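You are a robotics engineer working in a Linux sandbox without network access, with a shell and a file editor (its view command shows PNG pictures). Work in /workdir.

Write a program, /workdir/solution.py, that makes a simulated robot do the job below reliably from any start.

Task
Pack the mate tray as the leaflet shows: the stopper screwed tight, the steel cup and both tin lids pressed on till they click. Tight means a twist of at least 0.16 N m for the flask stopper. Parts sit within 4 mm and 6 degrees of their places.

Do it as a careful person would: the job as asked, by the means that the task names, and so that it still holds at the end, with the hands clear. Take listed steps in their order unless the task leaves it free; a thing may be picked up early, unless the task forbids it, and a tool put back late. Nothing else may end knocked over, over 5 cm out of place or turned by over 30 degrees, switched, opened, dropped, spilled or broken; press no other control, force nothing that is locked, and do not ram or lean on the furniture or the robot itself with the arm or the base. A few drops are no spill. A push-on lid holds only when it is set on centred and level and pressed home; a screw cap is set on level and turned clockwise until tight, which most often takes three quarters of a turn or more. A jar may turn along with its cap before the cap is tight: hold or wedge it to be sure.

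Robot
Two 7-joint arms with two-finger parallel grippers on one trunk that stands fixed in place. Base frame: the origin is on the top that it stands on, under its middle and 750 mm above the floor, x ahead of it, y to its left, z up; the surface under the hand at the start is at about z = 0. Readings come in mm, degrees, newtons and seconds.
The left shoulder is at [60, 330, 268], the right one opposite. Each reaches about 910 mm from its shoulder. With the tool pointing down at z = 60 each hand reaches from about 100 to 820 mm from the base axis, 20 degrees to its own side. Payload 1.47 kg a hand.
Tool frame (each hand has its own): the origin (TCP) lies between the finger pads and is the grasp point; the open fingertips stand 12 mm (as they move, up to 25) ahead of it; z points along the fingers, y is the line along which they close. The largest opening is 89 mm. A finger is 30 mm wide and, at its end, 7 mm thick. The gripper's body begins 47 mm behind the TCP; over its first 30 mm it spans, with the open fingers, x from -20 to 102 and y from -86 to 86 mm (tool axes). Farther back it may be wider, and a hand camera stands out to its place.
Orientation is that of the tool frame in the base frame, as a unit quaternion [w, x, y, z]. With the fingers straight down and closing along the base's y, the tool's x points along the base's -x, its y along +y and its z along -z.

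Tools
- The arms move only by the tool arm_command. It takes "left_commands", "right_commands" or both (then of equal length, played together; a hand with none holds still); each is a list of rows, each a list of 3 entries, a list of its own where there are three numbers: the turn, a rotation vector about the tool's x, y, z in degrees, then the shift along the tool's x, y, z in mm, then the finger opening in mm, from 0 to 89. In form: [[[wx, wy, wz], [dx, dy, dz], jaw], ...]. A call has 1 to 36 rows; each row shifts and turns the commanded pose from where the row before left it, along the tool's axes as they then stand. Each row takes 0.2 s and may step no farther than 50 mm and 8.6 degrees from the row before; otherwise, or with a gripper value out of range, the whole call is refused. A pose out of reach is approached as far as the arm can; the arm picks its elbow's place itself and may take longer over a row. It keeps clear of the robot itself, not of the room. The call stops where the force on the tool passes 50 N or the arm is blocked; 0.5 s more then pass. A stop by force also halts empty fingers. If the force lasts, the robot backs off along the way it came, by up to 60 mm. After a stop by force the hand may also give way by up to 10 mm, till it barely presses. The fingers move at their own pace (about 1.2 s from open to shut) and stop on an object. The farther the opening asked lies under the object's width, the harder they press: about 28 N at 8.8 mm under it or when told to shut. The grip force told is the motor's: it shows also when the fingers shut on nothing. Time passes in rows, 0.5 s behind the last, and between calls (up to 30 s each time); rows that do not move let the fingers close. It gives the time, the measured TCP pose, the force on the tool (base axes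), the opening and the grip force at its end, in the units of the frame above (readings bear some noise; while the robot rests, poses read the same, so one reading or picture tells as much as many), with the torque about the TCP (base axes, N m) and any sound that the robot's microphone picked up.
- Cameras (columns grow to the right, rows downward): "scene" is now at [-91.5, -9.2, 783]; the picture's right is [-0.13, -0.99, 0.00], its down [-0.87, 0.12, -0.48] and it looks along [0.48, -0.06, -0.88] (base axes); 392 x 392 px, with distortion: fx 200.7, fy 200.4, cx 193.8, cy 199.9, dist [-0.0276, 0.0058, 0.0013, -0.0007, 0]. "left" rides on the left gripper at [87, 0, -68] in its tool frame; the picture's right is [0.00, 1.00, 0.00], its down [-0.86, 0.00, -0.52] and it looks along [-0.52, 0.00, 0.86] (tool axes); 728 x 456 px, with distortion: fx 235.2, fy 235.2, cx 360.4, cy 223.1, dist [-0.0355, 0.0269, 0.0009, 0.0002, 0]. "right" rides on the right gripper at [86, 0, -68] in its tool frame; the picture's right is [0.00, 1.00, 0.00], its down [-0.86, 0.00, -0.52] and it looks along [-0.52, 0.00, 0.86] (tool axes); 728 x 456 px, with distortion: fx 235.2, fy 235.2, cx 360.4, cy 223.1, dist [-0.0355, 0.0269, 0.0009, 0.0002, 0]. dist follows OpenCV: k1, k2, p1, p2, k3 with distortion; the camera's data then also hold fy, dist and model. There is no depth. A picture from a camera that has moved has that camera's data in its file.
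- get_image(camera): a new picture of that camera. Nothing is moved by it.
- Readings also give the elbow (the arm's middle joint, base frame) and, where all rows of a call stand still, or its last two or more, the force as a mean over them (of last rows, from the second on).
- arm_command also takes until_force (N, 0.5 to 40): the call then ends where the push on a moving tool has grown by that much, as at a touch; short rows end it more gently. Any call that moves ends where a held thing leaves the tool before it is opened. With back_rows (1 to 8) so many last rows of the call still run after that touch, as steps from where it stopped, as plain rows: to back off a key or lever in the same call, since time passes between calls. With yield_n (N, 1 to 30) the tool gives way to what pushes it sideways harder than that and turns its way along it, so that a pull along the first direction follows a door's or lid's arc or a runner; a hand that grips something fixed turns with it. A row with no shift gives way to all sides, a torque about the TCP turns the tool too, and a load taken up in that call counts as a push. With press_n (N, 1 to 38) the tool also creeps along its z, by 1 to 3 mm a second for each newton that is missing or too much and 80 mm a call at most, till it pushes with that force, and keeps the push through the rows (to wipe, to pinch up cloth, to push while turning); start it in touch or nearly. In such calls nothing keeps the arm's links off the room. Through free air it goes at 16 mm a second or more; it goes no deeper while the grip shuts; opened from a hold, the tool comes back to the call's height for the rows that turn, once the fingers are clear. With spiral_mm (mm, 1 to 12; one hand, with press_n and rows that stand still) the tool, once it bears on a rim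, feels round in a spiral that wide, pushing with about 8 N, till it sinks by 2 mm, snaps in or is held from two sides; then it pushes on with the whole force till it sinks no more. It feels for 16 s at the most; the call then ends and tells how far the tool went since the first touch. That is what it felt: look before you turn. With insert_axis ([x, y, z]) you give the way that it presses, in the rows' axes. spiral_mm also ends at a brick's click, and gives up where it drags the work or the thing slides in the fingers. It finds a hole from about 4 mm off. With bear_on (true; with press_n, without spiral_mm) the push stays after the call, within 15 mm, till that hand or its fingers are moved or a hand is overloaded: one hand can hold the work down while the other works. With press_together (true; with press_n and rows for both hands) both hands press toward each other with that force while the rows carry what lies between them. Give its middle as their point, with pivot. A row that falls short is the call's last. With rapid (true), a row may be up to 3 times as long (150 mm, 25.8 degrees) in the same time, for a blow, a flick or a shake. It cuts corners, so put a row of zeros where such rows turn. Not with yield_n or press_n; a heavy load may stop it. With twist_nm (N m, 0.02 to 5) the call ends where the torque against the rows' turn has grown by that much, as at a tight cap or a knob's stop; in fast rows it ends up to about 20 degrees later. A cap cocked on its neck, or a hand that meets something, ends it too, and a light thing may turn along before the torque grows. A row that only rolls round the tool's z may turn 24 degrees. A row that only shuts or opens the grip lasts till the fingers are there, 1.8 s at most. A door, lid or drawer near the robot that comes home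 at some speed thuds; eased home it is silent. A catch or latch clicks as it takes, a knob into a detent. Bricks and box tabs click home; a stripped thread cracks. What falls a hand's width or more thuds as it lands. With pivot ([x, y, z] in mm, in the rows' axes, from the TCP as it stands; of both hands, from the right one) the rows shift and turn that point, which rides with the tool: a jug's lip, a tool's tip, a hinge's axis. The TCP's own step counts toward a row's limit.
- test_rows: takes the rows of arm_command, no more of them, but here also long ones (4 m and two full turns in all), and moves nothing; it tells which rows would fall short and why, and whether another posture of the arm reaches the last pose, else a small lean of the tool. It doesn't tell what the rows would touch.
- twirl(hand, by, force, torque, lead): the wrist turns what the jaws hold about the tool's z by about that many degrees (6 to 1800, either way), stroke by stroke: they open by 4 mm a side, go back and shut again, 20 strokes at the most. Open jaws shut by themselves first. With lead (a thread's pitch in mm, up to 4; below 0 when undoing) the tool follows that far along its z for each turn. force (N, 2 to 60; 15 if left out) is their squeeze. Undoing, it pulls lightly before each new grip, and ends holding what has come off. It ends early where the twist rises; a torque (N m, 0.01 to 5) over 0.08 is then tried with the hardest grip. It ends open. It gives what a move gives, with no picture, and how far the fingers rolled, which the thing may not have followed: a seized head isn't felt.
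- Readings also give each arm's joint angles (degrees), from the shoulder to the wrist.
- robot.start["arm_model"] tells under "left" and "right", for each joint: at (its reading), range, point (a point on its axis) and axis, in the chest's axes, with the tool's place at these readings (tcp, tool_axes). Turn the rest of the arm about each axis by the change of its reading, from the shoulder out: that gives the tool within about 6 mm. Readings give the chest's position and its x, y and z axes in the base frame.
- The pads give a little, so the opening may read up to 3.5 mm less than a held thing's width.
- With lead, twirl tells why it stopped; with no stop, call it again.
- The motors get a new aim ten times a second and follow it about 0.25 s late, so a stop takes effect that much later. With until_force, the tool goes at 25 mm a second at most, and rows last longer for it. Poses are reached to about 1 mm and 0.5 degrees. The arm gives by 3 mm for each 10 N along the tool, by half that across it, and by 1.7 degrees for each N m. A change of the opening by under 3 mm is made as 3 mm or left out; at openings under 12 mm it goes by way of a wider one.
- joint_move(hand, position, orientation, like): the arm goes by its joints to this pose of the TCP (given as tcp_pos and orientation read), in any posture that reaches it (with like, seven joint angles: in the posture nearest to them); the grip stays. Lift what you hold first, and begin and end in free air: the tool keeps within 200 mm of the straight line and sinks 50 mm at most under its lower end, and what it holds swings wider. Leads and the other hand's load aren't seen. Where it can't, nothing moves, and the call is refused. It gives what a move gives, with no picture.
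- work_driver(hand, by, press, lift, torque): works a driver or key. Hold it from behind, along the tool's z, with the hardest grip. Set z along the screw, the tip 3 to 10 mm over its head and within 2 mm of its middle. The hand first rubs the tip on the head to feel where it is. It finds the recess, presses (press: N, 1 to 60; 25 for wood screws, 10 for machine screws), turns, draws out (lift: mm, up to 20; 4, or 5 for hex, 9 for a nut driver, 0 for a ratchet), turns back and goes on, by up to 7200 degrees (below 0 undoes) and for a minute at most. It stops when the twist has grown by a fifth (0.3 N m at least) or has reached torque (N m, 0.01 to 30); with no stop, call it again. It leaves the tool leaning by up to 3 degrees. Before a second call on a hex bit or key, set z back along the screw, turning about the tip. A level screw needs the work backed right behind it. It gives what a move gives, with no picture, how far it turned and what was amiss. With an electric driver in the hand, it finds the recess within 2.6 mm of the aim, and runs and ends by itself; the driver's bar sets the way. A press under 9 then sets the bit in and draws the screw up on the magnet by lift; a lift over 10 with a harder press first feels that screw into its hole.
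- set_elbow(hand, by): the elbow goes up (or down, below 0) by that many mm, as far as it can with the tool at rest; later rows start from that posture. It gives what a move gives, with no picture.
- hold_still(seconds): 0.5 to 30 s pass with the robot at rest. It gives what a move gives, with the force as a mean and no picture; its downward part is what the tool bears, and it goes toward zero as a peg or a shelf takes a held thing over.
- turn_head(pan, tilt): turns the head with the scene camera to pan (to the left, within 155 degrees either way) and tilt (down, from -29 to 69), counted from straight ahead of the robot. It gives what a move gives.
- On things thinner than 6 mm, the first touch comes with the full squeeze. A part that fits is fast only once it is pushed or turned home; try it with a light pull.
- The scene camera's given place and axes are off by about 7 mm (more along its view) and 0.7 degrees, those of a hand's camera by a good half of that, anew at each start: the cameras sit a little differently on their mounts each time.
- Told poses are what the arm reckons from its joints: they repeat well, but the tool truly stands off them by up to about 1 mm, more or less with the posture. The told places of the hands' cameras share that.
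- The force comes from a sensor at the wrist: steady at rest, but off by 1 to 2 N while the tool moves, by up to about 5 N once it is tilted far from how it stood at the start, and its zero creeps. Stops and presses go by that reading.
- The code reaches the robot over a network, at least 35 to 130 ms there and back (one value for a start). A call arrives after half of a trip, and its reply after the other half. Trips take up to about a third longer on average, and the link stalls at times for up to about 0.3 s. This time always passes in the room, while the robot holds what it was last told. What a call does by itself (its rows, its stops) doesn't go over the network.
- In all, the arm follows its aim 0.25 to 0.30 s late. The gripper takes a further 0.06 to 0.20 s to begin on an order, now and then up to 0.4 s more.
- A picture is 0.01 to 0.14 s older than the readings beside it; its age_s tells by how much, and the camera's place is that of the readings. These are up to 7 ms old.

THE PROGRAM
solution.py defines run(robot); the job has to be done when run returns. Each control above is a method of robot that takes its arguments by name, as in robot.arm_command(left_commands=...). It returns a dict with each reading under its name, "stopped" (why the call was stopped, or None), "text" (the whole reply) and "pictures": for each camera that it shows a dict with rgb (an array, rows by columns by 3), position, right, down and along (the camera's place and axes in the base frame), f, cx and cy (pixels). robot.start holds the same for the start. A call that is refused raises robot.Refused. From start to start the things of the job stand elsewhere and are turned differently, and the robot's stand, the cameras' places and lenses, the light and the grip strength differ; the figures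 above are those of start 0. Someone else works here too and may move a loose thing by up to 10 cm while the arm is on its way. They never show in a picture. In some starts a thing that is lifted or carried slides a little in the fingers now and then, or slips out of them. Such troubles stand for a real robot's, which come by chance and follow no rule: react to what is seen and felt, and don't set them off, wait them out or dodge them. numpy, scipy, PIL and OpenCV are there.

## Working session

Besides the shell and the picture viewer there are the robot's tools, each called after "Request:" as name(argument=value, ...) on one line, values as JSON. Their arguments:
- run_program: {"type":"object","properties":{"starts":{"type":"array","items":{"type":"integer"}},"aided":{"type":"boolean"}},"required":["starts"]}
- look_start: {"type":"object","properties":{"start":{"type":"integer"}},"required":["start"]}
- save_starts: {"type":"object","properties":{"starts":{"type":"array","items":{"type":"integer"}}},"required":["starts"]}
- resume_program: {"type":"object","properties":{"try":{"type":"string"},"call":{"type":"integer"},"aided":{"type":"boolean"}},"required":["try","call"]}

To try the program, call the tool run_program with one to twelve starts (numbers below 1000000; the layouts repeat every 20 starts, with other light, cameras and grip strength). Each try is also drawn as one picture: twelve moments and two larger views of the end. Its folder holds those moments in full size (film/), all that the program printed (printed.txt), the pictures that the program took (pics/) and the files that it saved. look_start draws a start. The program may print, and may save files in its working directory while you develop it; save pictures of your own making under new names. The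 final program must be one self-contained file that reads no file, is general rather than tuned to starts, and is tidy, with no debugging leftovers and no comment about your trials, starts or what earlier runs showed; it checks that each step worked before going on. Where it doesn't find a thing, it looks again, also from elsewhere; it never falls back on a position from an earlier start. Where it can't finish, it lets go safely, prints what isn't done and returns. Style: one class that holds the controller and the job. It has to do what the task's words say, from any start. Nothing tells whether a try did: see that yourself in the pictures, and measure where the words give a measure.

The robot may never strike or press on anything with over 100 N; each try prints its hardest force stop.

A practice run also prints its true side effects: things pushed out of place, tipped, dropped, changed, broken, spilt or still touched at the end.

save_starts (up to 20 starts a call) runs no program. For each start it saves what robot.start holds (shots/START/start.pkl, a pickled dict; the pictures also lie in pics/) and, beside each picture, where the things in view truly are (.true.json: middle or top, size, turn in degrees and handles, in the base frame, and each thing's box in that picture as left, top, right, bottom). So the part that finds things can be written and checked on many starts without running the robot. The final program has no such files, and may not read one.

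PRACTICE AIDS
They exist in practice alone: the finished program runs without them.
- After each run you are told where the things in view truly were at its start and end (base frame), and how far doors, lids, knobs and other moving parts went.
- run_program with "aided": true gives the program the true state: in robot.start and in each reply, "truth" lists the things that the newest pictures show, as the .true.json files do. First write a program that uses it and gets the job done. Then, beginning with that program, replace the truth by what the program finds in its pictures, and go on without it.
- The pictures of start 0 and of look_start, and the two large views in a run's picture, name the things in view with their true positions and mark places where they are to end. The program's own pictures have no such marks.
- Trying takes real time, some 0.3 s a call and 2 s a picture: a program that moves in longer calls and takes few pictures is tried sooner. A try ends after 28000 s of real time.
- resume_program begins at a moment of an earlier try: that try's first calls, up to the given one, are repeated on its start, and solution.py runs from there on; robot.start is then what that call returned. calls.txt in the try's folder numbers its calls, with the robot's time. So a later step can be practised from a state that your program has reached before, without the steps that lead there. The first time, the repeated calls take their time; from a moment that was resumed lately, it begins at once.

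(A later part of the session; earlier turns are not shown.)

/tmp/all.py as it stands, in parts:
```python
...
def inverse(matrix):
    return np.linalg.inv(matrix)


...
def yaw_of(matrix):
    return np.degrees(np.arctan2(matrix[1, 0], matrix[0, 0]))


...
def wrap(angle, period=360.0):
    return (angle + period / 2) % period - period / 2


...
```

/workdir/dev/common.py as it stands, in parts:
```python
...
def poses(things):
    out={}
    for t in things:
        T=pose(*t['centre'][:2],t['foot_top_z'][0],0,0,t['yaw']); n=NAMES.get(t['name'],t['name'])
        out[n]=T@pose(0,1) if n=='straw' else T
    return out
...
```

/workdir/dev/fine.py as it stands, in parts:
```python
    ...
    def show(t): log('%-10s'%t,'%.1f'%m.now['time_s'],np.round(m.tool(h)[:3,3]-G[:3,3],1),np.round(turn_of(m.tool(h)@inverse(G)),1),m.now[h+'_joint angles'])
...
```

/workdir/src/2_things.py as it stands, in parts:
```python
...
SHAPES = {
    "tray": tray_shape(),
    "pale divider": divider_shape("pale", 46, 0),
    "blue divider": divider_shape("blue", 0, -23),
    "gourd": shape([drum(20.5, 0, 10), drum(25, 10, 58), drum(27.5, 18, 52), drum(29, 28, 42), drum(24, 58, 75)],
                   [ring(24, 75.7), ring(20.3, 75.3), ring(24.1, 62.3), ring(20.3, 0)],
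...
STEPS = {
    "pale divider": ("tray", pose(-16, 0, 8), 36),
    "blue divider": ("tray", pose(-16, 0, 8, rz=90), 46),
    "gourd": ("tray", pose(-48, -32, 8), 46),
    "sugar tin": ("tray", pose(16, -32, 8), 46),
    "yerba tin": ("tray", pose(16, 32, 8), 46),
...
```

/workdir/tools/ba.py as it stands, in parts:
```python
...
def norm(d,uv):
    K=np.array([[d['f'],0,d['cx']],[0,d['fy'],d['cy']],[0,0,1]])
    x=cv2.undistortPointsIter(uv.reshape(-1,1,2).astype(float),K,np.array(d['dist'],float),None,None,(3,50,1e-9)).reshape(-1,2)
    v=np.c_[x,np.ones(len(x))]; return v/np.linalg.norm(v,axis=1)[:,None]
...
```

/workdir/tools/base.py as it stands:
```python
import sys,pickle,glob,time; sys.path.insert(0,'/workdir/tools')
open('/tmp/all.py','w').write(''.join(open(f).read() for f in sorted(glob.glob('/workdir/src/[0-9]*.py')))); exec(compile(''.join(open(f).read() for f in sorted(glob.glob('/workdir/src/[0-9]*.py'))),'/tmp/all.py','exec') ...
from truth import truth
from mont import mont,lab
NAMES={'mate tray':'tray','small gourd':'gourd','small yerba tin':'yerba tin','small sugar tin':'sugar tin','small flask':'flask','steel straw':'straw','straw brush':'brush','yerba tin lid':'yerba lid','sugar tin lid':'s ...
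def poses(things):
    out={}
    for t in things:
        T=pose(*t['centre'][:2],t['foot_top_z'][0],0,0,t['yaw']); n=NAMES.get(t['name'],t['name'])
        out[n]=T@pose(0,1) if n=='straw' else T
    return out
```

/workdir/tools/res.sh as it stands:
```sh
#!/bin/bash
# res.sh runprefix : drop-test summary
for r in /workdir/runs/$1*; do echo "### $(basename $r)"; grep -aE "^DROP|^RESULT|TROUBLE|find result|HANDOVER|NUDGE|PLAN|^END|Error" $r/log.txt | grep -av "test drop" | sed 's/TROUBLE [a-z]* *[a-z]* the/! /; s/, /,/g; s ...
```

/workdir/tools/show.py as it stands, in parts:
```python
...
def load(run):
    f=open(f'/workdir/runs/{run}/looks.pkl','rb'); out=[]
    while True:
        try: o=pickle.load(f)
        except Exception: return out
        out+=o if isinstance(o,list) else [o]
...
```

Request:
run_program(starts=[97,100,101,102,103,104,105,106,107,108,109,110], aided=true)

```text
start 97: the program ran to its end; ended at 1025 s after 550 calls; force stops 0; side effects: none; picture: runs/045_start97/film.png
truly, at the start (base frame, mm): mate tray middle [239.0, -189.0, 22.0], turned -25.0 degrees; pale divider middle [363.0, 107.0, 29.0], turned -86.0 degrees; blue divider middle [403.0, 110.0, 29.0], turned -86.0 degrees; small gourd middle [107.0, 121.0, 38.0], turned 60.0 degrees; small yerba tin middle [152.0, -430.0, 44.0], turned 120.0 degrees; small sugar tin middle [296.0, -547.0, 44.0], turned 130.0 degrees; small flask middle [112.0, -27.0, 76.0], turned 11.0 degrees; steel straw middle [391.0, -339.0, 86.0], turned -72.0 degrees; straw brush middle [409.0, -390.0, 70.0], turned -72.0 degrees; yerba tin lid middle [271.0, -384.0, 14.0], turned -51.0 degrees; sugar tin lid middle [556.0, -514.0, 14.0], turned -164.0 degrees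; flask stopper middle [460.0, -112.0, 14.0], turned 104.0 degrees; steel cup middle [532.0, 188.0, 18.0], turned 77.0 degrees; drilled block middle [400.0, -365.0, 20.0], turned -72.0 degrees; divider stand middle [383.0, 109.0, 9.0], turned -86.0 degrees; leaflet middle [632.0, -157.0, 133.0], turned -87.0 degrees
truly, at the end (base frame, mm): mate tray middle [239.0, -189.0, 22.0], turned -25.0 degrees; pale divider middle [225.0, -182.0, 31.0], turned 155.0 degrees; blue divider middle [225.0, -182.0, 31.0], turned -115.0 degrees; small gourd middle [181.0, -196.0, 46.0], turned 20.0 degrees; small yerba tin middle [268.0, -166.0, 52.0], turned 155.0 degrees; small sugar tin middle [241.0, -225.0, 52.0], turned 156.0 degrees; small flask middle [209.0, -138.0, 84.0], turned -24.0 degrees; steel straw middle [291.0, -249.0, 88.0], turned -25.0 degrees; straw brush middle [319.0, -191.0, 72.0], turned -40.0 degrees; yerba tin lid middle [268.0, -166.0, 100.0], turned 30.0 degrees; sugar tin lid middle [241.0, -225.0, 100.0], turned -69.0 degrees; steel cup middle [209.0, -138.0, 163.0], turned 19.0 degrees
The tray is packed.

start 100: the program ran to its end; ended at 900 s after 495 calls; force stops 0; side effects: none; picture: runs/045_start100/film.png
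truly, at the start (base frame, mm): mate tray middle [220.0, -62.0, 22.0], turned -94.0 degrees; pale divider middle [168.0, 141.0, 29.0], turned -84.0 degrees; blue divider middle [208.0, 145.0, 29.0], turned -84.0 degrees; small gourd middle [236.0, 299.0, 38.0], turned 117.0 degrees; small yerba tin middle [471.0, -152.0, 44.0], turned 26.0 degrees; small sugar tin middle [408.0, -496.0, 44.0], turned -64.0 degrees; small flask middle [417.0, 255.0, 76.0], turned 68.0 degrees; steel straw middle [360.0, -200.0, 86.0], turned -95.0 degrees; straw brush middle [356.0, -254.0, 70.0], turned -95.0 degrees; yerba tin lid middle [467.0, -324.0, 14.0], turned -89.0 degrees; sugar tin lid middle [247.0, -249.0, 14.0], turned -30.0 degrees; flask stopper middle [388.0, 130.0, 14.0], turned 39.0 degrees; steel cup middle [443.0, 5.0, 18.0], turned -22.0 degrees; drilled block middle [358.0, -227.0, 20.0], turned -95.0 degrees; divider stand middle [188.0, 143.0, 9.0], turned -84.0 degrees; leaflet middle [639.0, -50.0, 133.0], turned -90.0 degrees
truly, at the end (base frame, mm): mate tray middle [220.0, -62.0, 22.0], turned -94.0 degrees; pale divider middle [220.0, -46.0, 31.0], turned -94.0 degrees; blue divider middle [220.0, -46.0, 31.0], turned 176.0 degrees; small gourd middle [190.0, -11.0, 46.0], turned -67.0 degrees; small yerba tin middle [251.0, -81.0, 52.0], turned 85.0 degrees; small sugar tin middle [186.0, -75.0, 52.0], turned 85.0 degrees; small flask middle [254.0, -15.0, 84.0], turned 130.0 degrees; steel straw middle [181.0, -132.0, 88.0], turned -94.0 degrees; straw brush middle [246.0, -137.0, 72.0], turned -94.0 degrees; yerba tin lid middle [251.0, -81.0, 100.0], turned -93.0 degrees; sugar tin lid middle [186.0, -75.0, 100.0], turned -21.0 degrees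; steel cup middle [254.0, -15.0, 163.0], turned -26.0 degrees
The tray is packed.

start 101: the program ran to its end; ended at 1202 s after 630 calls; force stops 0; side effects: none; picture: runs/045_start101/film.png
truly, at the start (base frame, mm): mate tray middle [292.0, -85.0, 22.0], turned 175.0 degrees; pale divider middle [281.0, 93.0, 29.0], turned -64.0 degrees; blue divider middle [317.0, 111.0, 29.0], turned -64.0 degrees; small gourd middle [533.0, 199.0, 38.0], turned 34.0 degrees; small yerba tin middle [352.0, -502.0, 44.0], turned 80.0 degrees; small sugar tin middle [620.0, -347.0, 44.0], turned 45.0 degrees; small flask middle [317.0, 217.0, 76.0], turned -2.0 degrees; steel straw middle [357.0, -329.0, 86.0], turned -87.0 degrees; straw brush middle [361.0, -383.0, 70.0], turned -87.0 degrees; yerba tin lid middle [252.0, -312.0, 14.0], turned 174.0 degrees; sugar tin lid middle [159.0, -245.0, 14.0], turned 122.0 degrees; flask stopper middle [486.0, -162.0, 14.0], turned -158.0 degrees; steel cup middle [328.0, 341.0, 18.0], turned 136.0 degrees; leaflet middle [640.0, -68.0, 133.0], turned -91.0 degrees; divider stand middle [299.0, 102.0, 9.0], turned -64.0 degrees; drilled block middle [359.0, -356.0, 20.0], turned -87.0 degrees
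truly, at the end (base frame, mm): mate tray middle [293.0, -85.0, 22.0], turned 175.0 degrees; pale divider middle [308.0, -87.0, 31.0], turned -5.0 degrees; blue divider middle [308.0, -87.0, 31.0], turned 85.0 degrees; small gourd middle [344.0, -57.0, 46.0], turned 18.0 degrees; small yerba tin middle [274.0, -115.0, 52.0], turned -4.0 degrees; small sugar tin middle [280.0, -53.0, 52.0], turned -10.0 degrees; small flask middle [336.0, -122.0, 84.0], turned 106.0 degrees; steel straw middle [223.0, -46.0, 88.0], turned 174.0 degrees; straw brush middle [217.0, -110.0, 72.0], turned 101.0 degrees; yerba tin lid middle [274.0, -115.0, 100.0], turned 88.0 degrees; sugar tin lid middle [280.0, -53.0, 100.0], turned 113.0 degrees; steel cup middle [336.0, -122.0, 163.0], turned 128.0 degrees
blue divider : the left hand fell short: stopped in row 5 (left hand): the held thing left the tool; the 
brush : the right arm was stopped: stopped (right hand): the held thing left the tool; the command
The tray is packed.

start 102: the program ran to its end; ended at 1020 s after 551 calls; force stops 0; side effects: none; picture: runs/045_start102/film.png
truly, at the start (base frame, mm): mate tray middle [348.0, -82.0, 22.0], turned -91.0 degrees; pale divider middle [343.0, 210.0, 29.0], turned -97.0 degrees; blue divider middle [383.0, 205.0, 29.0], turned -97.0 degrees; small gourd middle [486.0, 78.0, 38.0], turned -116.0 degrees; small yerba tin middle [465.0, -233.0, 44.0], turned 1.0 degrees; small sugar tin middle [184.0, -148.0, 44.0], turned -102.0 degrees; small flask middle [383.0, 81.0, 76.0], turned -75.0 degrees; steel straw middle [354.0, -282.0, 86.0], turned -73.0 degrees; straw brush middle [371.0, -333.0, 70.0], turned -73.0 degrees; yerba tin lid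 middle [223.0, -289.0, 14.0], turned 174.0 degrees; sugar tin lid middle [483.0, -468.0, 14.0], turned 80.0 degrees; flask stopper middle [202.0, -7.0, 14.0], turned -60.0 degrees; steel cup middle [337.0, 334.0, 18.0], turned -112.0 degrees; divider stand middle [363.0, 207.0, 9.0], turned -97.0 degrees; drilled block middle [363.0, -307.0, 20.0], turned -73.0 degrees; leaflet middle [638.0, -86.0, 133.0], turned -90.0 degrees
truly, at the end (base frame, mm): mate tray middle [348.0, -82.0, 22.0], turned -91.0 degrees; pale divider middle [349.0, -66.0, 31.0], turned -91.0 degrees; blue divider middle [348.0, -66.0, 31.0], turned 179.0 degrees; small gourd middle [318.0, -33.0, 46.0], turned -147.0 degrees; small yerba tin middle [381.0, -98.0, 52.0], turned 83.0 degrees; small sugar tin middle [316.0, -97.0, 52.0], turned -90.0 degrees; small flask middle [381.0, -35.0, 84.0], turned 7.0 degrees; steel straw middle [314.0, -154.0, 88.0], turned -92.0 degrees; straw brush middle [378.0, -156.0, 72.0], turned -91.0 degrees; yerba tin lid middle [381.0, -98.0, 100.0], turned 152.0 degrees; sugar tin lid middle [316.0, -97.0, 100.0], turned 140.0 degrees; steel cup middle [381.0, -35.0, 163.0], turned -68.0 degrees
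yerba lid : the yerba lid isn't where it was expected
The tray is packed.

start 103: the program ran to its end; ended at 961 s after 545 calls; force stops 0; side effects: none; picture: runs/045_start103/film.png
truly, at the start (base frame, mm): mate tray middle [274.0, -239.0, 22.0], turned 168.0 degrees; pale divider middle [238.0, 29.0, 29.0], turned -67.0 degrees; blue divider middle [275.0, 45.0, 29.0], turned -67.0 degrees; small gourd middle [139.0, 60.0, 38.0], turned 138.0 degrees; small yerba tin middle [470.0, -163.0, 44.0], turned 28.0 degrees; small sugar tin middle [165.0, -412.0, 44.0], turned 13.0 degrees; small flask middle [391.0, 152.0, 76.0], turned -127.0 degrees; steel straw middle [418.0, -446.0, 86.0], turned -77.0 degrees; straw brush middle [431.0, -499.0, 70.0], turned -77.0 degrees; yerba tin lid middle [353.0, -86.0, 14.0], turned 96.0 degrees; sugar tin lid middle [466.0, -267.0, 14.0], turned -117.0 degrees; flask stopper middle [443.0, -51.0, 14.0], turned 0.0 degrees; steel cup middle [309.0, 254.0, 18.0], turned 153.0 degrees; divider stand middle [257.0, 37.0, 9.0], turned -67.0 degrees; leaflet middle [639.0, -150.0, 133.0], turned -90.0 degrees; cracker box middle [655.0, 330.0, 53.0], turned -83.0 degrees
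truly, at the end (base frame, mm): mate tray middle [274.0, -239.0, 22.0], turned 168.0 degrees; pale divider middle [290.0, -243.0, 31.0], turned 168.0 degrees; blue divider middle [290.0, -242.0, 31.0], turned -102.0 degrees; small gourd middle [328.0, -217.0, 46.0], turned 142.0 degrees; small yerba tin middle [253.0, -268.0, 52.0], turned -10.0 degrees; small sugar tin middle [264.0, -203.0, 52.0], turned 170.0 degrees; small flask middle [314.0, -281.0, 84.0], turned -100.0 degrees; steel straw middle [210.0, -192.0, 88.0], turned 169.0 degrees; straw brush middle [197.0, -256.0, 72.0], turned 153.0 degrees; yerba tin lid middle [253.0, -268.0, 100.0], turned 70.0 degrees; sugar tin lid middle [264.0, -203.0, 100.0], turned -109.0 degrees; flask stopper middle [314.0, -281.0, 161.0], turned -156.0 degrees; steel cup middle [314.0, -281.0, 163.0], turned 155.0 degrees
The tray is packed.

start 104: the program ran to its end; ended at 928 s after 546 calls; force stops 0; side effects: none; picture: runs/045_start104/film.png
truly, at the start (base frame, mm): mate tray middle [331.0, 52.0, 22.0], turned -94.0 degrees; pale divider middle [359.0, 298.0, 29.0], turned -65.0 degrees; blue divider middle [395.0, 314.0, 29.0], turned -65.0 degrees; small gourd middle [483.0, 207.0, 38.0], turned 12.0 degrees; small yerba tin middle [247.0, -124.0, 44.0], turned -77.0 degrees; small sugar tin middle [488.0, 51.0, 44.0], turned -58.0 degrees; small flask middle [176.0, 274.0, 76.0], turned -79.0 degrees; steel straw middle [418.0, -97.0, 86.0], turned -53.0 degrees; straw brush middle [451.0, -139.0, 70.0], turned -53.0 degrees; yerba tin lid middle [149.0, -23.0, 14.0], turned 104.0 degrees; sugar tin lid middle [162.0, -139.0, 14.0], turned -100.0 degrees; flask stopper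 middle [258.0, 287.0, 14.0], turned -170.0 degrees; steel cup middle [180.0, 144.0, 18.0], turned 52.0 degrees; divider stand middle [377.0, 306.0, 9.0], turned -65.0 degrees; cracker box middle [655.0, 530.0, 53.0], turned -83.0 degrees; drilled block middle [435.0, -118.0, 20.0], turned -53.0 degrees
truly, at the end (base frame, mm): mate tray middle [331.0, 53.0, 22.0], turned -94.0 degrees; pale divider middle [332.0, 68.0, 31.0], turned -94.0 degrees; blue divider middle [332.0, 68.0, 31.0], turned -4.0 degrees; small gourd middle [304.0, 103.0, 46.0], turned 8.0 degrees; small yerba tin middle [362.0, 35.0, 52.0], turned -94.0 degrees; small sugar tin middle [298.0, 39.0, 52.0], turned -93.0 degrees; small flask middle [365.0, 97.0, 84.0], turned -32.0 degrees; steel straw middle [293.0, -18.0, 88.0], turned -95.0 degrees; straw brush middle [357.0, -23.0, 72.0], turned -95.0 degrees; yerba tin lid middle [362.0, 35.0, 100.0], turned 98.0 degrees; sugar tin lid middle [298.0, 39.0, 100.0], turned -104.0 degrees; steel cup middle [365.0, 97.0, 163.0], turned 63.0 degrees
The tray is packed.

start 105: the program ran to its end; ended at 1028 s after 578 calls; force stops 0; side effects: none; picture: runs/045_start105/film.png
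truly, at the start (base frame, mm): mate tray middle [286.0, -5.0, 22.0], turned -83.0 degrees; pale divider middle [120.0, 212.0, 29.0], turned -105.0 degrees; blue divider middle [159.0, 202.0, 29.0], turned -105.0 degrees; small gourd middle [304.0, 353.0, 38.0], turned 44.0 degrees; small yerba tin middle [437.0, 12.0, 44.0], turned -117.0 degrees; small sugar tin middle [279.0, -379.0, 44.0], turned -166.0 degrees; small flask middle [318.0, 214.0, 76.0], turned -76.0 degrees; steel straw middle [420.0, -184.0, 86.0], turned -113.0 degrees; straw brush middle [400.0, -234.0, 70.0], turned -113.0 degrees; yerba tin lid middle [146.0, -214.0, 14.0], turned -141.0 degrees; sugar tin lid middle [259.0, -201.0, 14.0], turned 108.0 degrees; flask stopper middle [410.0, 285.0, 14.0], turned 103.0 degrees; steel cup middle [418.0, 187.0, 18.0], turned 40.0 degrees; leaflet middle [589.0, 0.0, 133.0], turned -90.0 degrees; drilled block middle [410.0, -209.0, 20.0], turned -113.0 degrees; cracker box middle [605.0, 480.0, 53.0], turned -83.0 degrees
truly, at the end (base frame, mm): mate tray middle [286.0, -6.0, 22.0], turned -83.0 degrees; pale divider middle [284.0, 10.0, 31.0], turned 97.0 degrees; blue divider middle [284.0, 10.0, 31.0], turned -174.0 degrees; small gourd middle [250.0, 38.0, 46.0], turned 126.0 degrees; small yerba tin middle [319.0, -19.0, 52.0], turned -83.0 degrees; small sugar tin middle [256.0, -24.0, 52.0], turned -40.0 degrees; small flask middle [313.0, 46.0, 84.0], turned -21.0 degrees; steel straw middle [262.0, -82.0, 88.0], turned -84.0 degrees; straw brush middle [327.0, -76.0, 72.0], turned -99.0 degrees; yerba tin lid middle [319.0, -19.0, 100.0], turned 136.0 degrees; sugar tin lid middle [256.0, -24.0, 100.0], turned 114.0 degrees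; steel cup middle [313.0, 46.0, 163.0], turned 32.0 degrees
sugar tin : the right hand fell short: stopped in row 4 (right hand): the held thing left the tool; th
The tray is packed.

start 106: the program ran to its end; ended at 1000 s after 568 calls; force stops 0; side effects: none; picture: runs/045_start106/film.png
truly, at the start (base frame, mm): mate tray middle [317.0, -234.0, 22.0], turned -96.0 degrees; pale divider middle [88.0, 35.0, 29.0], turned -103.0 degrees; blue divider middle [128.0, 26.0, 29.0], turned -103.0 degrees; small gourd middle [388.0, 159.0, 38.0], turned 50.0 degrees; small yerba tin middle [461.0, -503.0, 44.0], turned -93.0 degrees; small sugar tin middle [261.0, -388.0, 44.0], turned 90.0 degrees; small flask middle [260.0, -83.0, 76.0], turned -150.0 degrees; steel straw middle [405.0, -377.0, 86.0], turned -72.0 degrees; straw brush middle [423.0, -428.0, 70.0], turned -72.0 degrees; yerba tin lid middle [323.0, -556.0, 14.0], turned 146.0 degrees; sugar tin lid middle [210.0, -486.0, 14.0], turned -172.0 degrees; flask stopper middle [162.0, -182.0, 14.0], turned -128.0 degrees; steel cup middle [350.0, 33.0, 18.0], turned 58.0 degrees; leaflet middle [583.0, -137.0, 133.0], turned -91.0 degrees; drilled block middle [414.0, -402.0, 20.0], turned -72.0 degrees; divider stand middle [108.0, 31.0, 9.0], turned -103.0 degrees
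truly, at the end (base frame, mm): mate tray middle [317.0, -235.0, 22.0], turned -96.0 degrees; pale divider middle [319.0, -219.0, 31.0], turned -96.0 degrees; blue divider middle [319.0, -219.0, 31.0], turned 174.0 degrees; small gourd middle [291.0, -183.0, 46.0], turned 43.0 degrees; small yerba tin middle [346.0, -255.0, 52.0], turned -94.0 degrees; small sugar tin middle [283.0, -247.0, 52.0], turned 83.0 degrees; small flask middle [355.0, -190.0, 84.0], turned -46.0 degrees; steel straw middle [276.0, -304.0, 88.0], turned -97.0 degrees; straw brush middle [340.0, -312.0, 72.0], turned -97.0 degrees; yerba tin lid middle [346.0, -255.0, 100.0], turned 142.0 degrees; sugar tin lid middle [283.0, -247.0, 100.0], turned -77.0 degrees; flask stopper middle [355.0, -190.0, 161.0], turned 21.0 degrees; steel cup middle [355.0, -190.0, 163.0], turned 52.0 degrees
sugar lid : the sugar lid isn't where it was expected
The tray is packed.

start 107: the program ran to its end; ended at 1609 s after 926 calls; force stops 0; side effects: none; picture: runs/045_start107/film.png
truly, at the start (base frame, mm): mate tray middle [246.0, -171.0, 22.0], turned 29.0 degrees; pale divider middle [290.0, 51.0, 29.0], turned -83.0 degrees; blue divider middle [330.0, 56.0, 29.0], turned -83.0 degrees; small gourd middle [310.0, 210.0, 38.0], turned -136.0 degrees; small yerba tin middle [373.0, -550.0, 44.0], turned -89.0 degrees; small sugar tin middle [359.0, -464.0, 44.0], turned 151.0 degrees; small flask middle [534.0, 158.0, 76.0], turned -94.0 degrees; steel straw middle [497.0, -385.0, 86.0], turned -93.0 degrees; straw brush middle [495.0, -439.0, 70.0], turned -93.0 degrees; yerba tin lid middle [211.0, -356.0, 14.0], turned 119.0 degrees; flask stopper middle [459.0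, -104.0, 14.0], turned 124.0 degrees; steel cup middle [422.0, -306.0, 18.0], turned -174.0 degrees; drilled block middle [497.0, -412.0, 20.0], turned -93.0 degrees; leaflet middle [643.0, -153.0, 133.0], turned -92.0 degrees; divider stand middle [310.0, 54.0, 9.0], turned -83.0 degrees; cracker box middle [655.0, 330.0, 53.0], turned -83.0 degrees
truly, at the end (base frame, mm): mate tray middle [243.0, -171.0, 22.0], turned 28.0 degrees; pale divider middle [229.0, -179.0, 31.0], turned -152.0 degrees; blue divider middle [229.0, -179.0, 31.0], turned 118.0 degrees; small gourd middle [215.0, -222.0, 46.0], turned 178.0 degrees; small yerba tin middle [242.0, -135.0, 52.0], turned 26.0 degrees; small sugar tin middle [273.0, -192.0, 52.0], turned -148.0 degrees; small flask middle [185.0, -165.0, 84.0], turned -120.0 degrees; steel straw middle [322.0, -165.0, 88.0], turned 28.0 degrees; straw brush middle [292.0, -108.0, 72.0], turned 13.0 degrees; yerba tin lid middle [242.0, -135.0, 100.0], turned -106.0 degrees; sugar tin lid middle [273.0, -192.0, 100.0], turned -24.0 degrees; steel cup middle [185.0, -165.0, 163.0], turned 154.0 degrees
blue divider : the blue divider doesn't go into the tray
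blue divider : the blue divider doesn't go into the tray
blue divider : the right hand fell short: stopped in row 35 (right hand): the force on the tool changed b
yerba tin : the right arm was stopped: stopped (right hand): the held thing left the tool; the command
yerba lid : the right hand fell short: stopped in row 32 (right hand): the held thing left the tool; t
cup : the cup isn't where it was expected
The tray is packed.

start 108: the program ran to its end; ended at 903 s after 500 calls; force stops 0; side effects: none; picture: runs/045_start108/film.png
truly, at the start (base frame, mm): mate tray middle [412.0, 178.0, 22.0], turned -96.0 degrees; pale divider middle [209.0, 252.0, 29.0], turned -79.0 degrees; blue divider middle [249.0, 260.0, 29.0], turned -79.0 degrees; small gourd middle [427.0, 481.0, 38.0], turned -130.0 degrees; small yerba tin middle [255.0, 79.0, 44.0], turned 3.0 degrees; small sugar tin middle [356.0, -293.0, 44.0], turned 51.0 degrees; small flask middle [478.0, 9.0, 76.0], turned -18.0 degrees; steel straw middle [456.0, -132.0, 86.0], turned -100.0 degrees; straw brush middle [448.0, -185.0, 70.0], turned -100.0 degrees; yerba tin lid middle [309.0, -84.0, 14.0], turned -97.0 degrees; sugar tin lid middle [281.0, -168.0, 14.0], turned -70.0 degrees; flask stopper middle [170.0, -24.0, 14.0], turned -30.0 degrees; steel cup middle [344.0, 332.0, 18.0], turned -123.0 degrees; leaflet middle [639.0, 50.0, 133.0], turned -90.0 degrees; cracker box middle [655.0, 530.0, 53.0], turned -83.0 degrees; drilled block middle [452.0, -159.0, 20.0], turned -100.0 degrees
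truly, at the end (base frame, mm): mate tray middle [410.0, 177.0, 22.0], turned -96.0 degrees; pale divider middle [412.0, 193.0, 31.0], turned 84.0 degrees; small gourd middle [383.0, 228.0, 46.0], turned -136.0 degrees; small yerba tin middle [441.0, 157.0, 52.0], turned 81.0 degrees; small sugar tin middle [377.0, 164.0, 52.0], turned 83.0 degrees; small flask middle [445.0, 221.0, 84.0], turned 72.0 degrees; steel straw middle [370.0, 108.0, 88.0], turned -96.0 degrees; straw brush middle [435.0, 100.0, 72.0], turned -95.0 degrees; yerba tin lid middle [441.0, 157.0, 100.0], turned -90.0 degrees; sugar tin lid middle [377.0, 164.0, 100.0], turned -78.0 degrees; steel cup middle [445.0, 221.0, 163.0], turned -174.0 degrees
The tray is packed.

start 109: the program ran to its end; ended at 1226 s after 648 calls; force stops 0; side effects: none; picture: runs/045_start109/film.png
truly, at the start (base frame, mm): mate tray middle [271.0, -276.0, 22.0], turned 2.0 degrees; pale divider middle [75.0, -115.0, 29.0], turned -124.0 degrees; blue divider middle [108.0, -137.0, 29.0], turned -124.0 degrees; small gourd middle [289.0, 2.0, 38.0], turned -48.0 degrees; small yerba tin middle [420.0, -322.0, 44.0], turned 21.0 degrees; small sugar tin middle [246.0, -478.0, 44.0], turned -14.0 degrees; small flask middle [331.0, -129.0, 76.0], turned 130.0 degrees; steel straw middle [372.0, -449.0, 86.0], turned -121.0 degrees; straw brush middle [345.0, -496.0, 70.0], turned -121.0 degrees; sugar tin lid middle [14.0, -445.0, 14.0], turned -70.0 degrees; flask stopper middle [412.0, -237.0, 14.0], turned 126.0 degrees; steel cup middle [487.0, -1.0, 18.0], turned 82.0 degrees; drilled block middle [359.0, -473.0, 20.0], turned -121.0 degrees; leaflet middle [588.0,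 -276.0, 133.0], turned -91.0 degrees; cracker box middle [605.0, 180.0, 53.0], turned -83.0 degrees; divider stand middle [92.0, -126.0, 9.0], turned -124.0 degrees
truly, at the end (base frame, mm): mate tray middle [271.0, -277.0, 22.0], turned 2.0 degrees; pale divider middle [255.0, -277.0, 31.0], turned 2.0 degrees; blue divider middle [255.0, -277.0, 31.0], turned -88.0 degrees; small gourd middle [224.0, -311.0, 46.0], turned 44.0 degrees; small yerba tin middle [286.0, -244.0, 52.0], turned 1.0 degrees; small sugar tin middle [288.0, -309.0, 52.0], turned 4.0 degrees; small flask middle [223.0, -245.0, 84.0], turned 132.0 degrees; steel straw middle [345.0, -307.0, 88.0], turned 2.0 degrees; straw brush middle [343.0, -243.0, 72.0], turned -10.0 degrees; yerba tin lid middle [286.0, -244.0, 100.0], turned 176.0 degrees; sugar tin lid middle [288.0, -309.0, 100.0], turned 24.0 degrees; steel cup middle [223.0, -245.0, 163.0], turned -24.0 degrees
stopper : the left hand fell short: stopped in row 5 (left hand): the held thing left the tool; the 
stopper : the fingers didn't get the stopper
The tray is packed.

start 110: the program ran to its end; ended at 1187 s after 670 calls; force stops 0; side effects: none; picture: runs/045_start110/film.png
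truly, at the start (base frame, mm): mate tray middle [339.0, -163.0, 22.0], turned -92.0 degrees; pale divider middle [223.0, 90.0, 29.0], turned -96.0 degrees; blue divider middle [262.0, 86.0, 29.0], turned -96.0 degrees; small gourd middle [238.0, 214.0, 38.0], turned -73.0 degrees; small yerba tin middle [475.0, -283.0, 44.0], turned 30.0 degrees; small sugar tin middle [179.0, -139.0, 44.0], turned -140.0 degrees; small flask middle [354.0, 99.0, 76.0], turned 94.0 degrees; steel straw middle [324.0, -329.0, 86.0], turned -83.0 degrees; straw brush middle [331.0, -383.0, 70.0], turned -83.0 degrees; yerba tin lid middle [78.0, -107.0, 14.0], turned -40.0 degrees; sugar tin lid middle [149.0, -395.0, 14.0], turned -10.0 degrees; flask stopper middle [489.0, -180.0, 14.0], turned 101.0 degrees; steel cup middle [418.0, -22.0, 18.0], turned 14.0 degrees; leaflet middle [640.0, -109.0, 133.0], turned -90.0 degrees; drilled block middle [328.0, -356.0, 20.0], turned -83.0 degrees; divider stand middle [243.0, 88.0, 9.0], turned -96.0 degrees
truly, at the end (base frame, mm): mate tray middle [335.0, -161.0, 22.0], turned -91.0 degrees; pale divider middle [334.0, -145.0, 31.0], turned -91.0 degrees; blue divider middle [335.0, -146.0, 31.0], turned 179.0 degrees; small gourd middle [303.0, -112.0, 46.0], turned -79.0 degrees; small yerba tin middle [367.0, -178.0, 52.0], turned 82.0 degrees; small sugar tin middle [302.0, -177.0, 52.0], turned -90.0 degrees; small flask middle [366.0, -113.0, 84.0], turned 157.0 degrees; steel straw middle [301.0, -234.0, 88.0], turned -91.0 degrees; straw brush middle [365.0, -235.0, 72.0], turned -91.0 degrees; yerba tin lid middle [367.0, -178.0, 100.0], turned -47.0 degrees; sugar tin lid middle [302.0, -177.0, 100.0], turned 123.0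 degrees; steel cup middle [366.0, -113.0, 163.0], turned -2.0 degrees
blue divider : the blue divider doesn't go into the tray
The tray is packed.
```

```bash
cd /workdir; cat > tools/endcheck.py <<'E'
exec(open('/workdir/tools/show.py').read())
for r in sorted(glob.glob('/workdir/runs/%s*'%sys.argv[1])):
    Ls=load(r.split('/')[-1]); P=poses(Ls[-1]['truth'].values()); T={NAMES.get(k,k):t for k,t in Ls[-1]['truth'].items()}; out=[]
    for n,(host,seat,_) in STEPS.items():
        D=inverse(P[host]@seat)@P[n]; y=wrap(yaw_of(D),SHAPES[n].repeat or 1e-9)
        if np.linalg.norm(D[:3,3])>2.5 or abs(y)>3.5 or T[n]['tilt']>2: out.append('%s %s y%.0f t%d'%(n,D[:3,3].round(1),y,T[n]['tilt']))
    print(r[-12:],' | '.join(out))
E
python tools/endcheck.py 045; for s in 107 109 110; do W=130 bash tools/res.sh 045_start$s | grep -v "^PLAN.*lean 0 grip 0"; done; grep -a "yerba tin" runs/045_start102/log.txt | cut -c1-150 | head -20
```

```text
045_start100 
045_start101 sugar tin [-0.3  1.3  0. ] y-5 t0
045_start102 yerba tin [-0.6  1.3  0. ] y-6 t0
045_start103 
045_start104 
045_start105 sugar tin [-1.8  0.   0. ] y43 t0
045_start106 
045_start107 sugar tin [ 0.6 -0.6  0. ] y4 t0
045_start108 
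045_start109 
045_start110 yerba tin [0.4 0.3 0. ] y-7 t0
/045_start97 
### 045_start107
!  blue divider doesn't go into the tray
!  blue divider doesn't go into the tray
!  right hand fell short: stopped in row 35 (right hand): the force on the tool changed by as much as was asked
PLAN blue divider left cost 8.0 lean 25 grip 25 [330.  55.   6.]
!  right arm was stopped: stopped (right hand): the held thing left the tool
f yerba tin True ([0.1,0.0,-0.5],'tilt 90/90')
PLAN yerba tin right cost 10.0 lean 65 grip 25 [ 397. -377.   28.]
PLAN sugar lid right cost 7.3 lean 25 grip 25 [ 117. -466.    0.]
PLAN yerba lid right cost 7.1 lean 25 grip 25 [ 210. -356.    0.]
!  right hand fell short: stopped in row 32 (right hand): the held thing left the tool
f yerba lid True ([-0.4,-0.3,0.0],0)
!  cup isn't where it was expected
f cup True ([-1.1,0.8,-0.0],0)
END packed 12 cpu 174 MB 314
### 045_start109
PLAN gourd right cost 7.9 lean 15 grip 15 [289.   2.   0.]
PLAN sugar lid right cost 7.8 lean 25 grip 25 [  13. -445.    0.]
!  left hand fell short: stopped in row 5 (left hand): the held thing left the tool
f stopper True ([-0.4,-0.4,-0.0],'tilt 177/180')
PLAN stopper right cost 4.7 lean 0 grip 177 [ 470. -240.   28.]
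!  fingers didn't get the stopper
f stopper True ([-0.2,-0.9,-0.2],'tilt 177/180')
PLAN stopper right cost 5.8 lean 30 grip 153 [ 470. -239.   27.]
HANDOVER cost 14.2 [380.0,-10.4,314.6,-8.3,-106.9,-135.7]
END packed 12 cpu 226 MB 311
### 045_start110
!  blue divider doesn't go into the tray
PLAN sugar lid right cost 11.3 lean 35 grip 35 [ 147. -396.   -0.]
END packed 12 cpu 122 MB 315
{'tray': (([0.0, 0.2, -0.0], 0), 0.89), 'flask': (([0.1, 0.4, 0.0], 0), 0.69), 'sugar tin': (([-0.6, -0.1, 0.0], -1), 0.63), 'yerba tin': (([0.1, -0.2
== yerba tin 397.6
KEEP yerba tin call 200
  PLAN yerba tin right cost 1.3 lean 0 grip 0 [ 465. -233.    0.]
  measure yerba tin look 44 moved [-0.4, 0.3, -0.0, -0.0, -0.0, 3.4] seen 273 share 0.57 vs truth ([-0.3, 0.1, 0.0], 4)
  measure yerba tin look 45 moved [-0.1, 0.3, -0.0, -0.0, -0.0, 1.4] seen 263 share 0.65 vs truth ([-0.5, 0.4, 0.0], 5)
  measure yerba tin look 46 moved [-0.4, 0.4, -0.0, -0.0, -0.0, 5.5] seen 259 share 0.66 vs truth ([-0.9, 0.7, 0.0], 11)
  held yerba tin look 47 moved [0.1, -0.2, 0.8, 0.2, 0.3, -0.0] True vs truth ([-0.5, 0.2, -0.9], 6)
  held yerba tin look 48 moved [0.1, 0.2, 0.2, -0.0, -0.0, 0.0] True vs truth ([-1.0, 0.5, -1.2], 6)
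  short by -0.9 yerba tin True [0.02, -0.06, 0.0]
  measure yerba tin look 49 moved [-0.2, -0.2, 0.0, -0.0, -0.0, -5.4] seen 233 share 0.84 vs truth ([-0.1, 0.4, 0.0], 0)
  measure yerba tin look 69 moved [0.7, -1.1, 0.0, -0.0, 0.0, -5.1] seen 221 share 0.80 vs truth ([0.5, 0.7, 0.0], 1)
  measure yerba tin look 70 moved [-0.0, 0.3, 0.0, -0.0, 0.0, 0.3] seen 106 share 0.60 vs truth ([0.1, 0.7, 0.0], 1)
```

```bash
cd /workdir; ls; ls start0 start0/pics shots/0 shots/0/pics; python -c "
import json;d=json.load(open('shots/0/pics/'+sorted(__import__('os').listdir('shots/0/pics'))[-1]));print(json.dumps(d)[:1800])"; W=130 bash tools/res.sh 045_start105 | head -12; ls notes* *.md 2>/dev/null
```

```text
dev
pics
runs
shots
solution.py
src
start0
tools
v
shots/0:
pics
start.pkl

shots/0/pics:
000_left.json
000_left.png
000_left.true.json
000_right.json
000_right.png
000_right.true.json
000_scene.json
000_scene.png
000_scene.true.json

start0:
pics

start0/pics:
000_left.json
000_left.png
000_right.json
000_right.png
000_scene.json
000_scene.png
{"time_s": 0.0, "things": [{"name": "mate tray", "centre": [220.0, -62.0, 22.0], "size": [176.0, 144.0, 44.0], "yaw": -94.0, "tilt": 0, "foot_top_z": [0.0, 44.0], "box": [172, 202, 219, 242]}, {"name": "pale divider", "centre": [168.0, 141.0, 29.0], "size": [132.0, 4.0, 46.0], "yaw": -84.0, "tilt": 0, "foot_top_z": [6.0, 52.0], "box": [127, 234, 163, 246]}, {"name": "blue divider", "centre": [207.0, 145.0, 29.0], "size": [132.0, 4.0, 46.0], "yaw": -84.0, "tilt": 0, "foot_top_z": [6.0, 52.0], "box": [126, 225, 161, 237]}, {"name": "small gourd", "centre": [236.0, 299.0, 38.0], "size": [58.0, 58.0, 76.0], "yaw": 117.0, "tilt": 0, "foot_top_z": [0.0, 76.0], "box": [94, 219, 114, 236]}, {"name": "small yerba tin", "centre": [472.0, -152.0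, 44.0], "size": [57.0, 57.0, 88.0], "yaw": 26.0, "tilt": 0, "foot_top_z": [0.0, 88.0], "box": [201, 157, 213, 179]}, {"name": "small sugar tin", "centre": [408.0, -495.0, 44.0], "size": [57.0, 57.0, 88.0], "yaw": -64.0, "tilt": 0, "foot_top_z": [0.0, 88.0], "box": [273, 160, 291, 181]}, {"name": "small flask", "centre": [417.0, 255.0, 76.0], "size": [58.0, 58.0, 152.0], "yaw": 68.0, "tilt": 0, "foot_top_z": [0.0, 152.0], "box": [102, 168, 127, 198]}, {"name": "steel straw", "centre": [360.0, -200.0, 86.0], "size": [12.0, 14.0, 159.0], "yaw": -95.0, "tilt": 0, "foot_top_z": [6.0, 165.0], "box": [220, 170, 226, 188]}, {"name": "straw brush", "centre": [356.0, -253.0, 70.0], "size": [13.0, 13.0, 128.0], "yaw": -95.0, "tilt": 0, "foot_top_z": [6.0, 134.0], "box": [232, 173, 239, 188]}, {"name": "yerba tin lid", "centre": [467.0, -324.0, 14.0], "size": [57.0, 57.0, 27.0], "yaw": -89.0, "tilt": 0, "foot_top_z": [0.0, 27.0], "box": [236, 164, 247, 175]}, {"name": "sugar tin lid", "centre": [247.0, -249.0, 14.0], "size": [57.0, 57.0, 27.0], "yaw":
### 045_start105
PLAN pale divider right cost 9.0 lean 25 grip 25 [121. 213.   6.]
PLAN blue divider right cost 9.6 lean 25 grip 25 [159. 202.   6.]
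PLAN gourd left cost 2.1 lean 0 grip 0 [303. 354.   0.]
PLAN sugar tin right cost 3.3 lean 0 grip 0 [ 280. -380.    0.]
!  right hand fell short: stopped in row 4 (right hand): the held thing left the tool
f sugar tin True ([0.7,0.1,-0.6],'tilt 90/90')
PLAN sugar tin right cost 9.6 lean 65 grip 25 [ 329. -451.   28.]
PLAN yerba tin left cost 1.0 lean 0 grip 0 [437.  14.  -0.]
PLAN sugar lid left cost 2.7 lean 0 grip 0 [ 260. -201.    0.]
PLAN yerba lid left cost 7.2 lean 0 grip 0 [ 146. -214.    0.]
PLAN flask left cost 0.6 lean 0 grip 0 [318. 214.  -0.]
```

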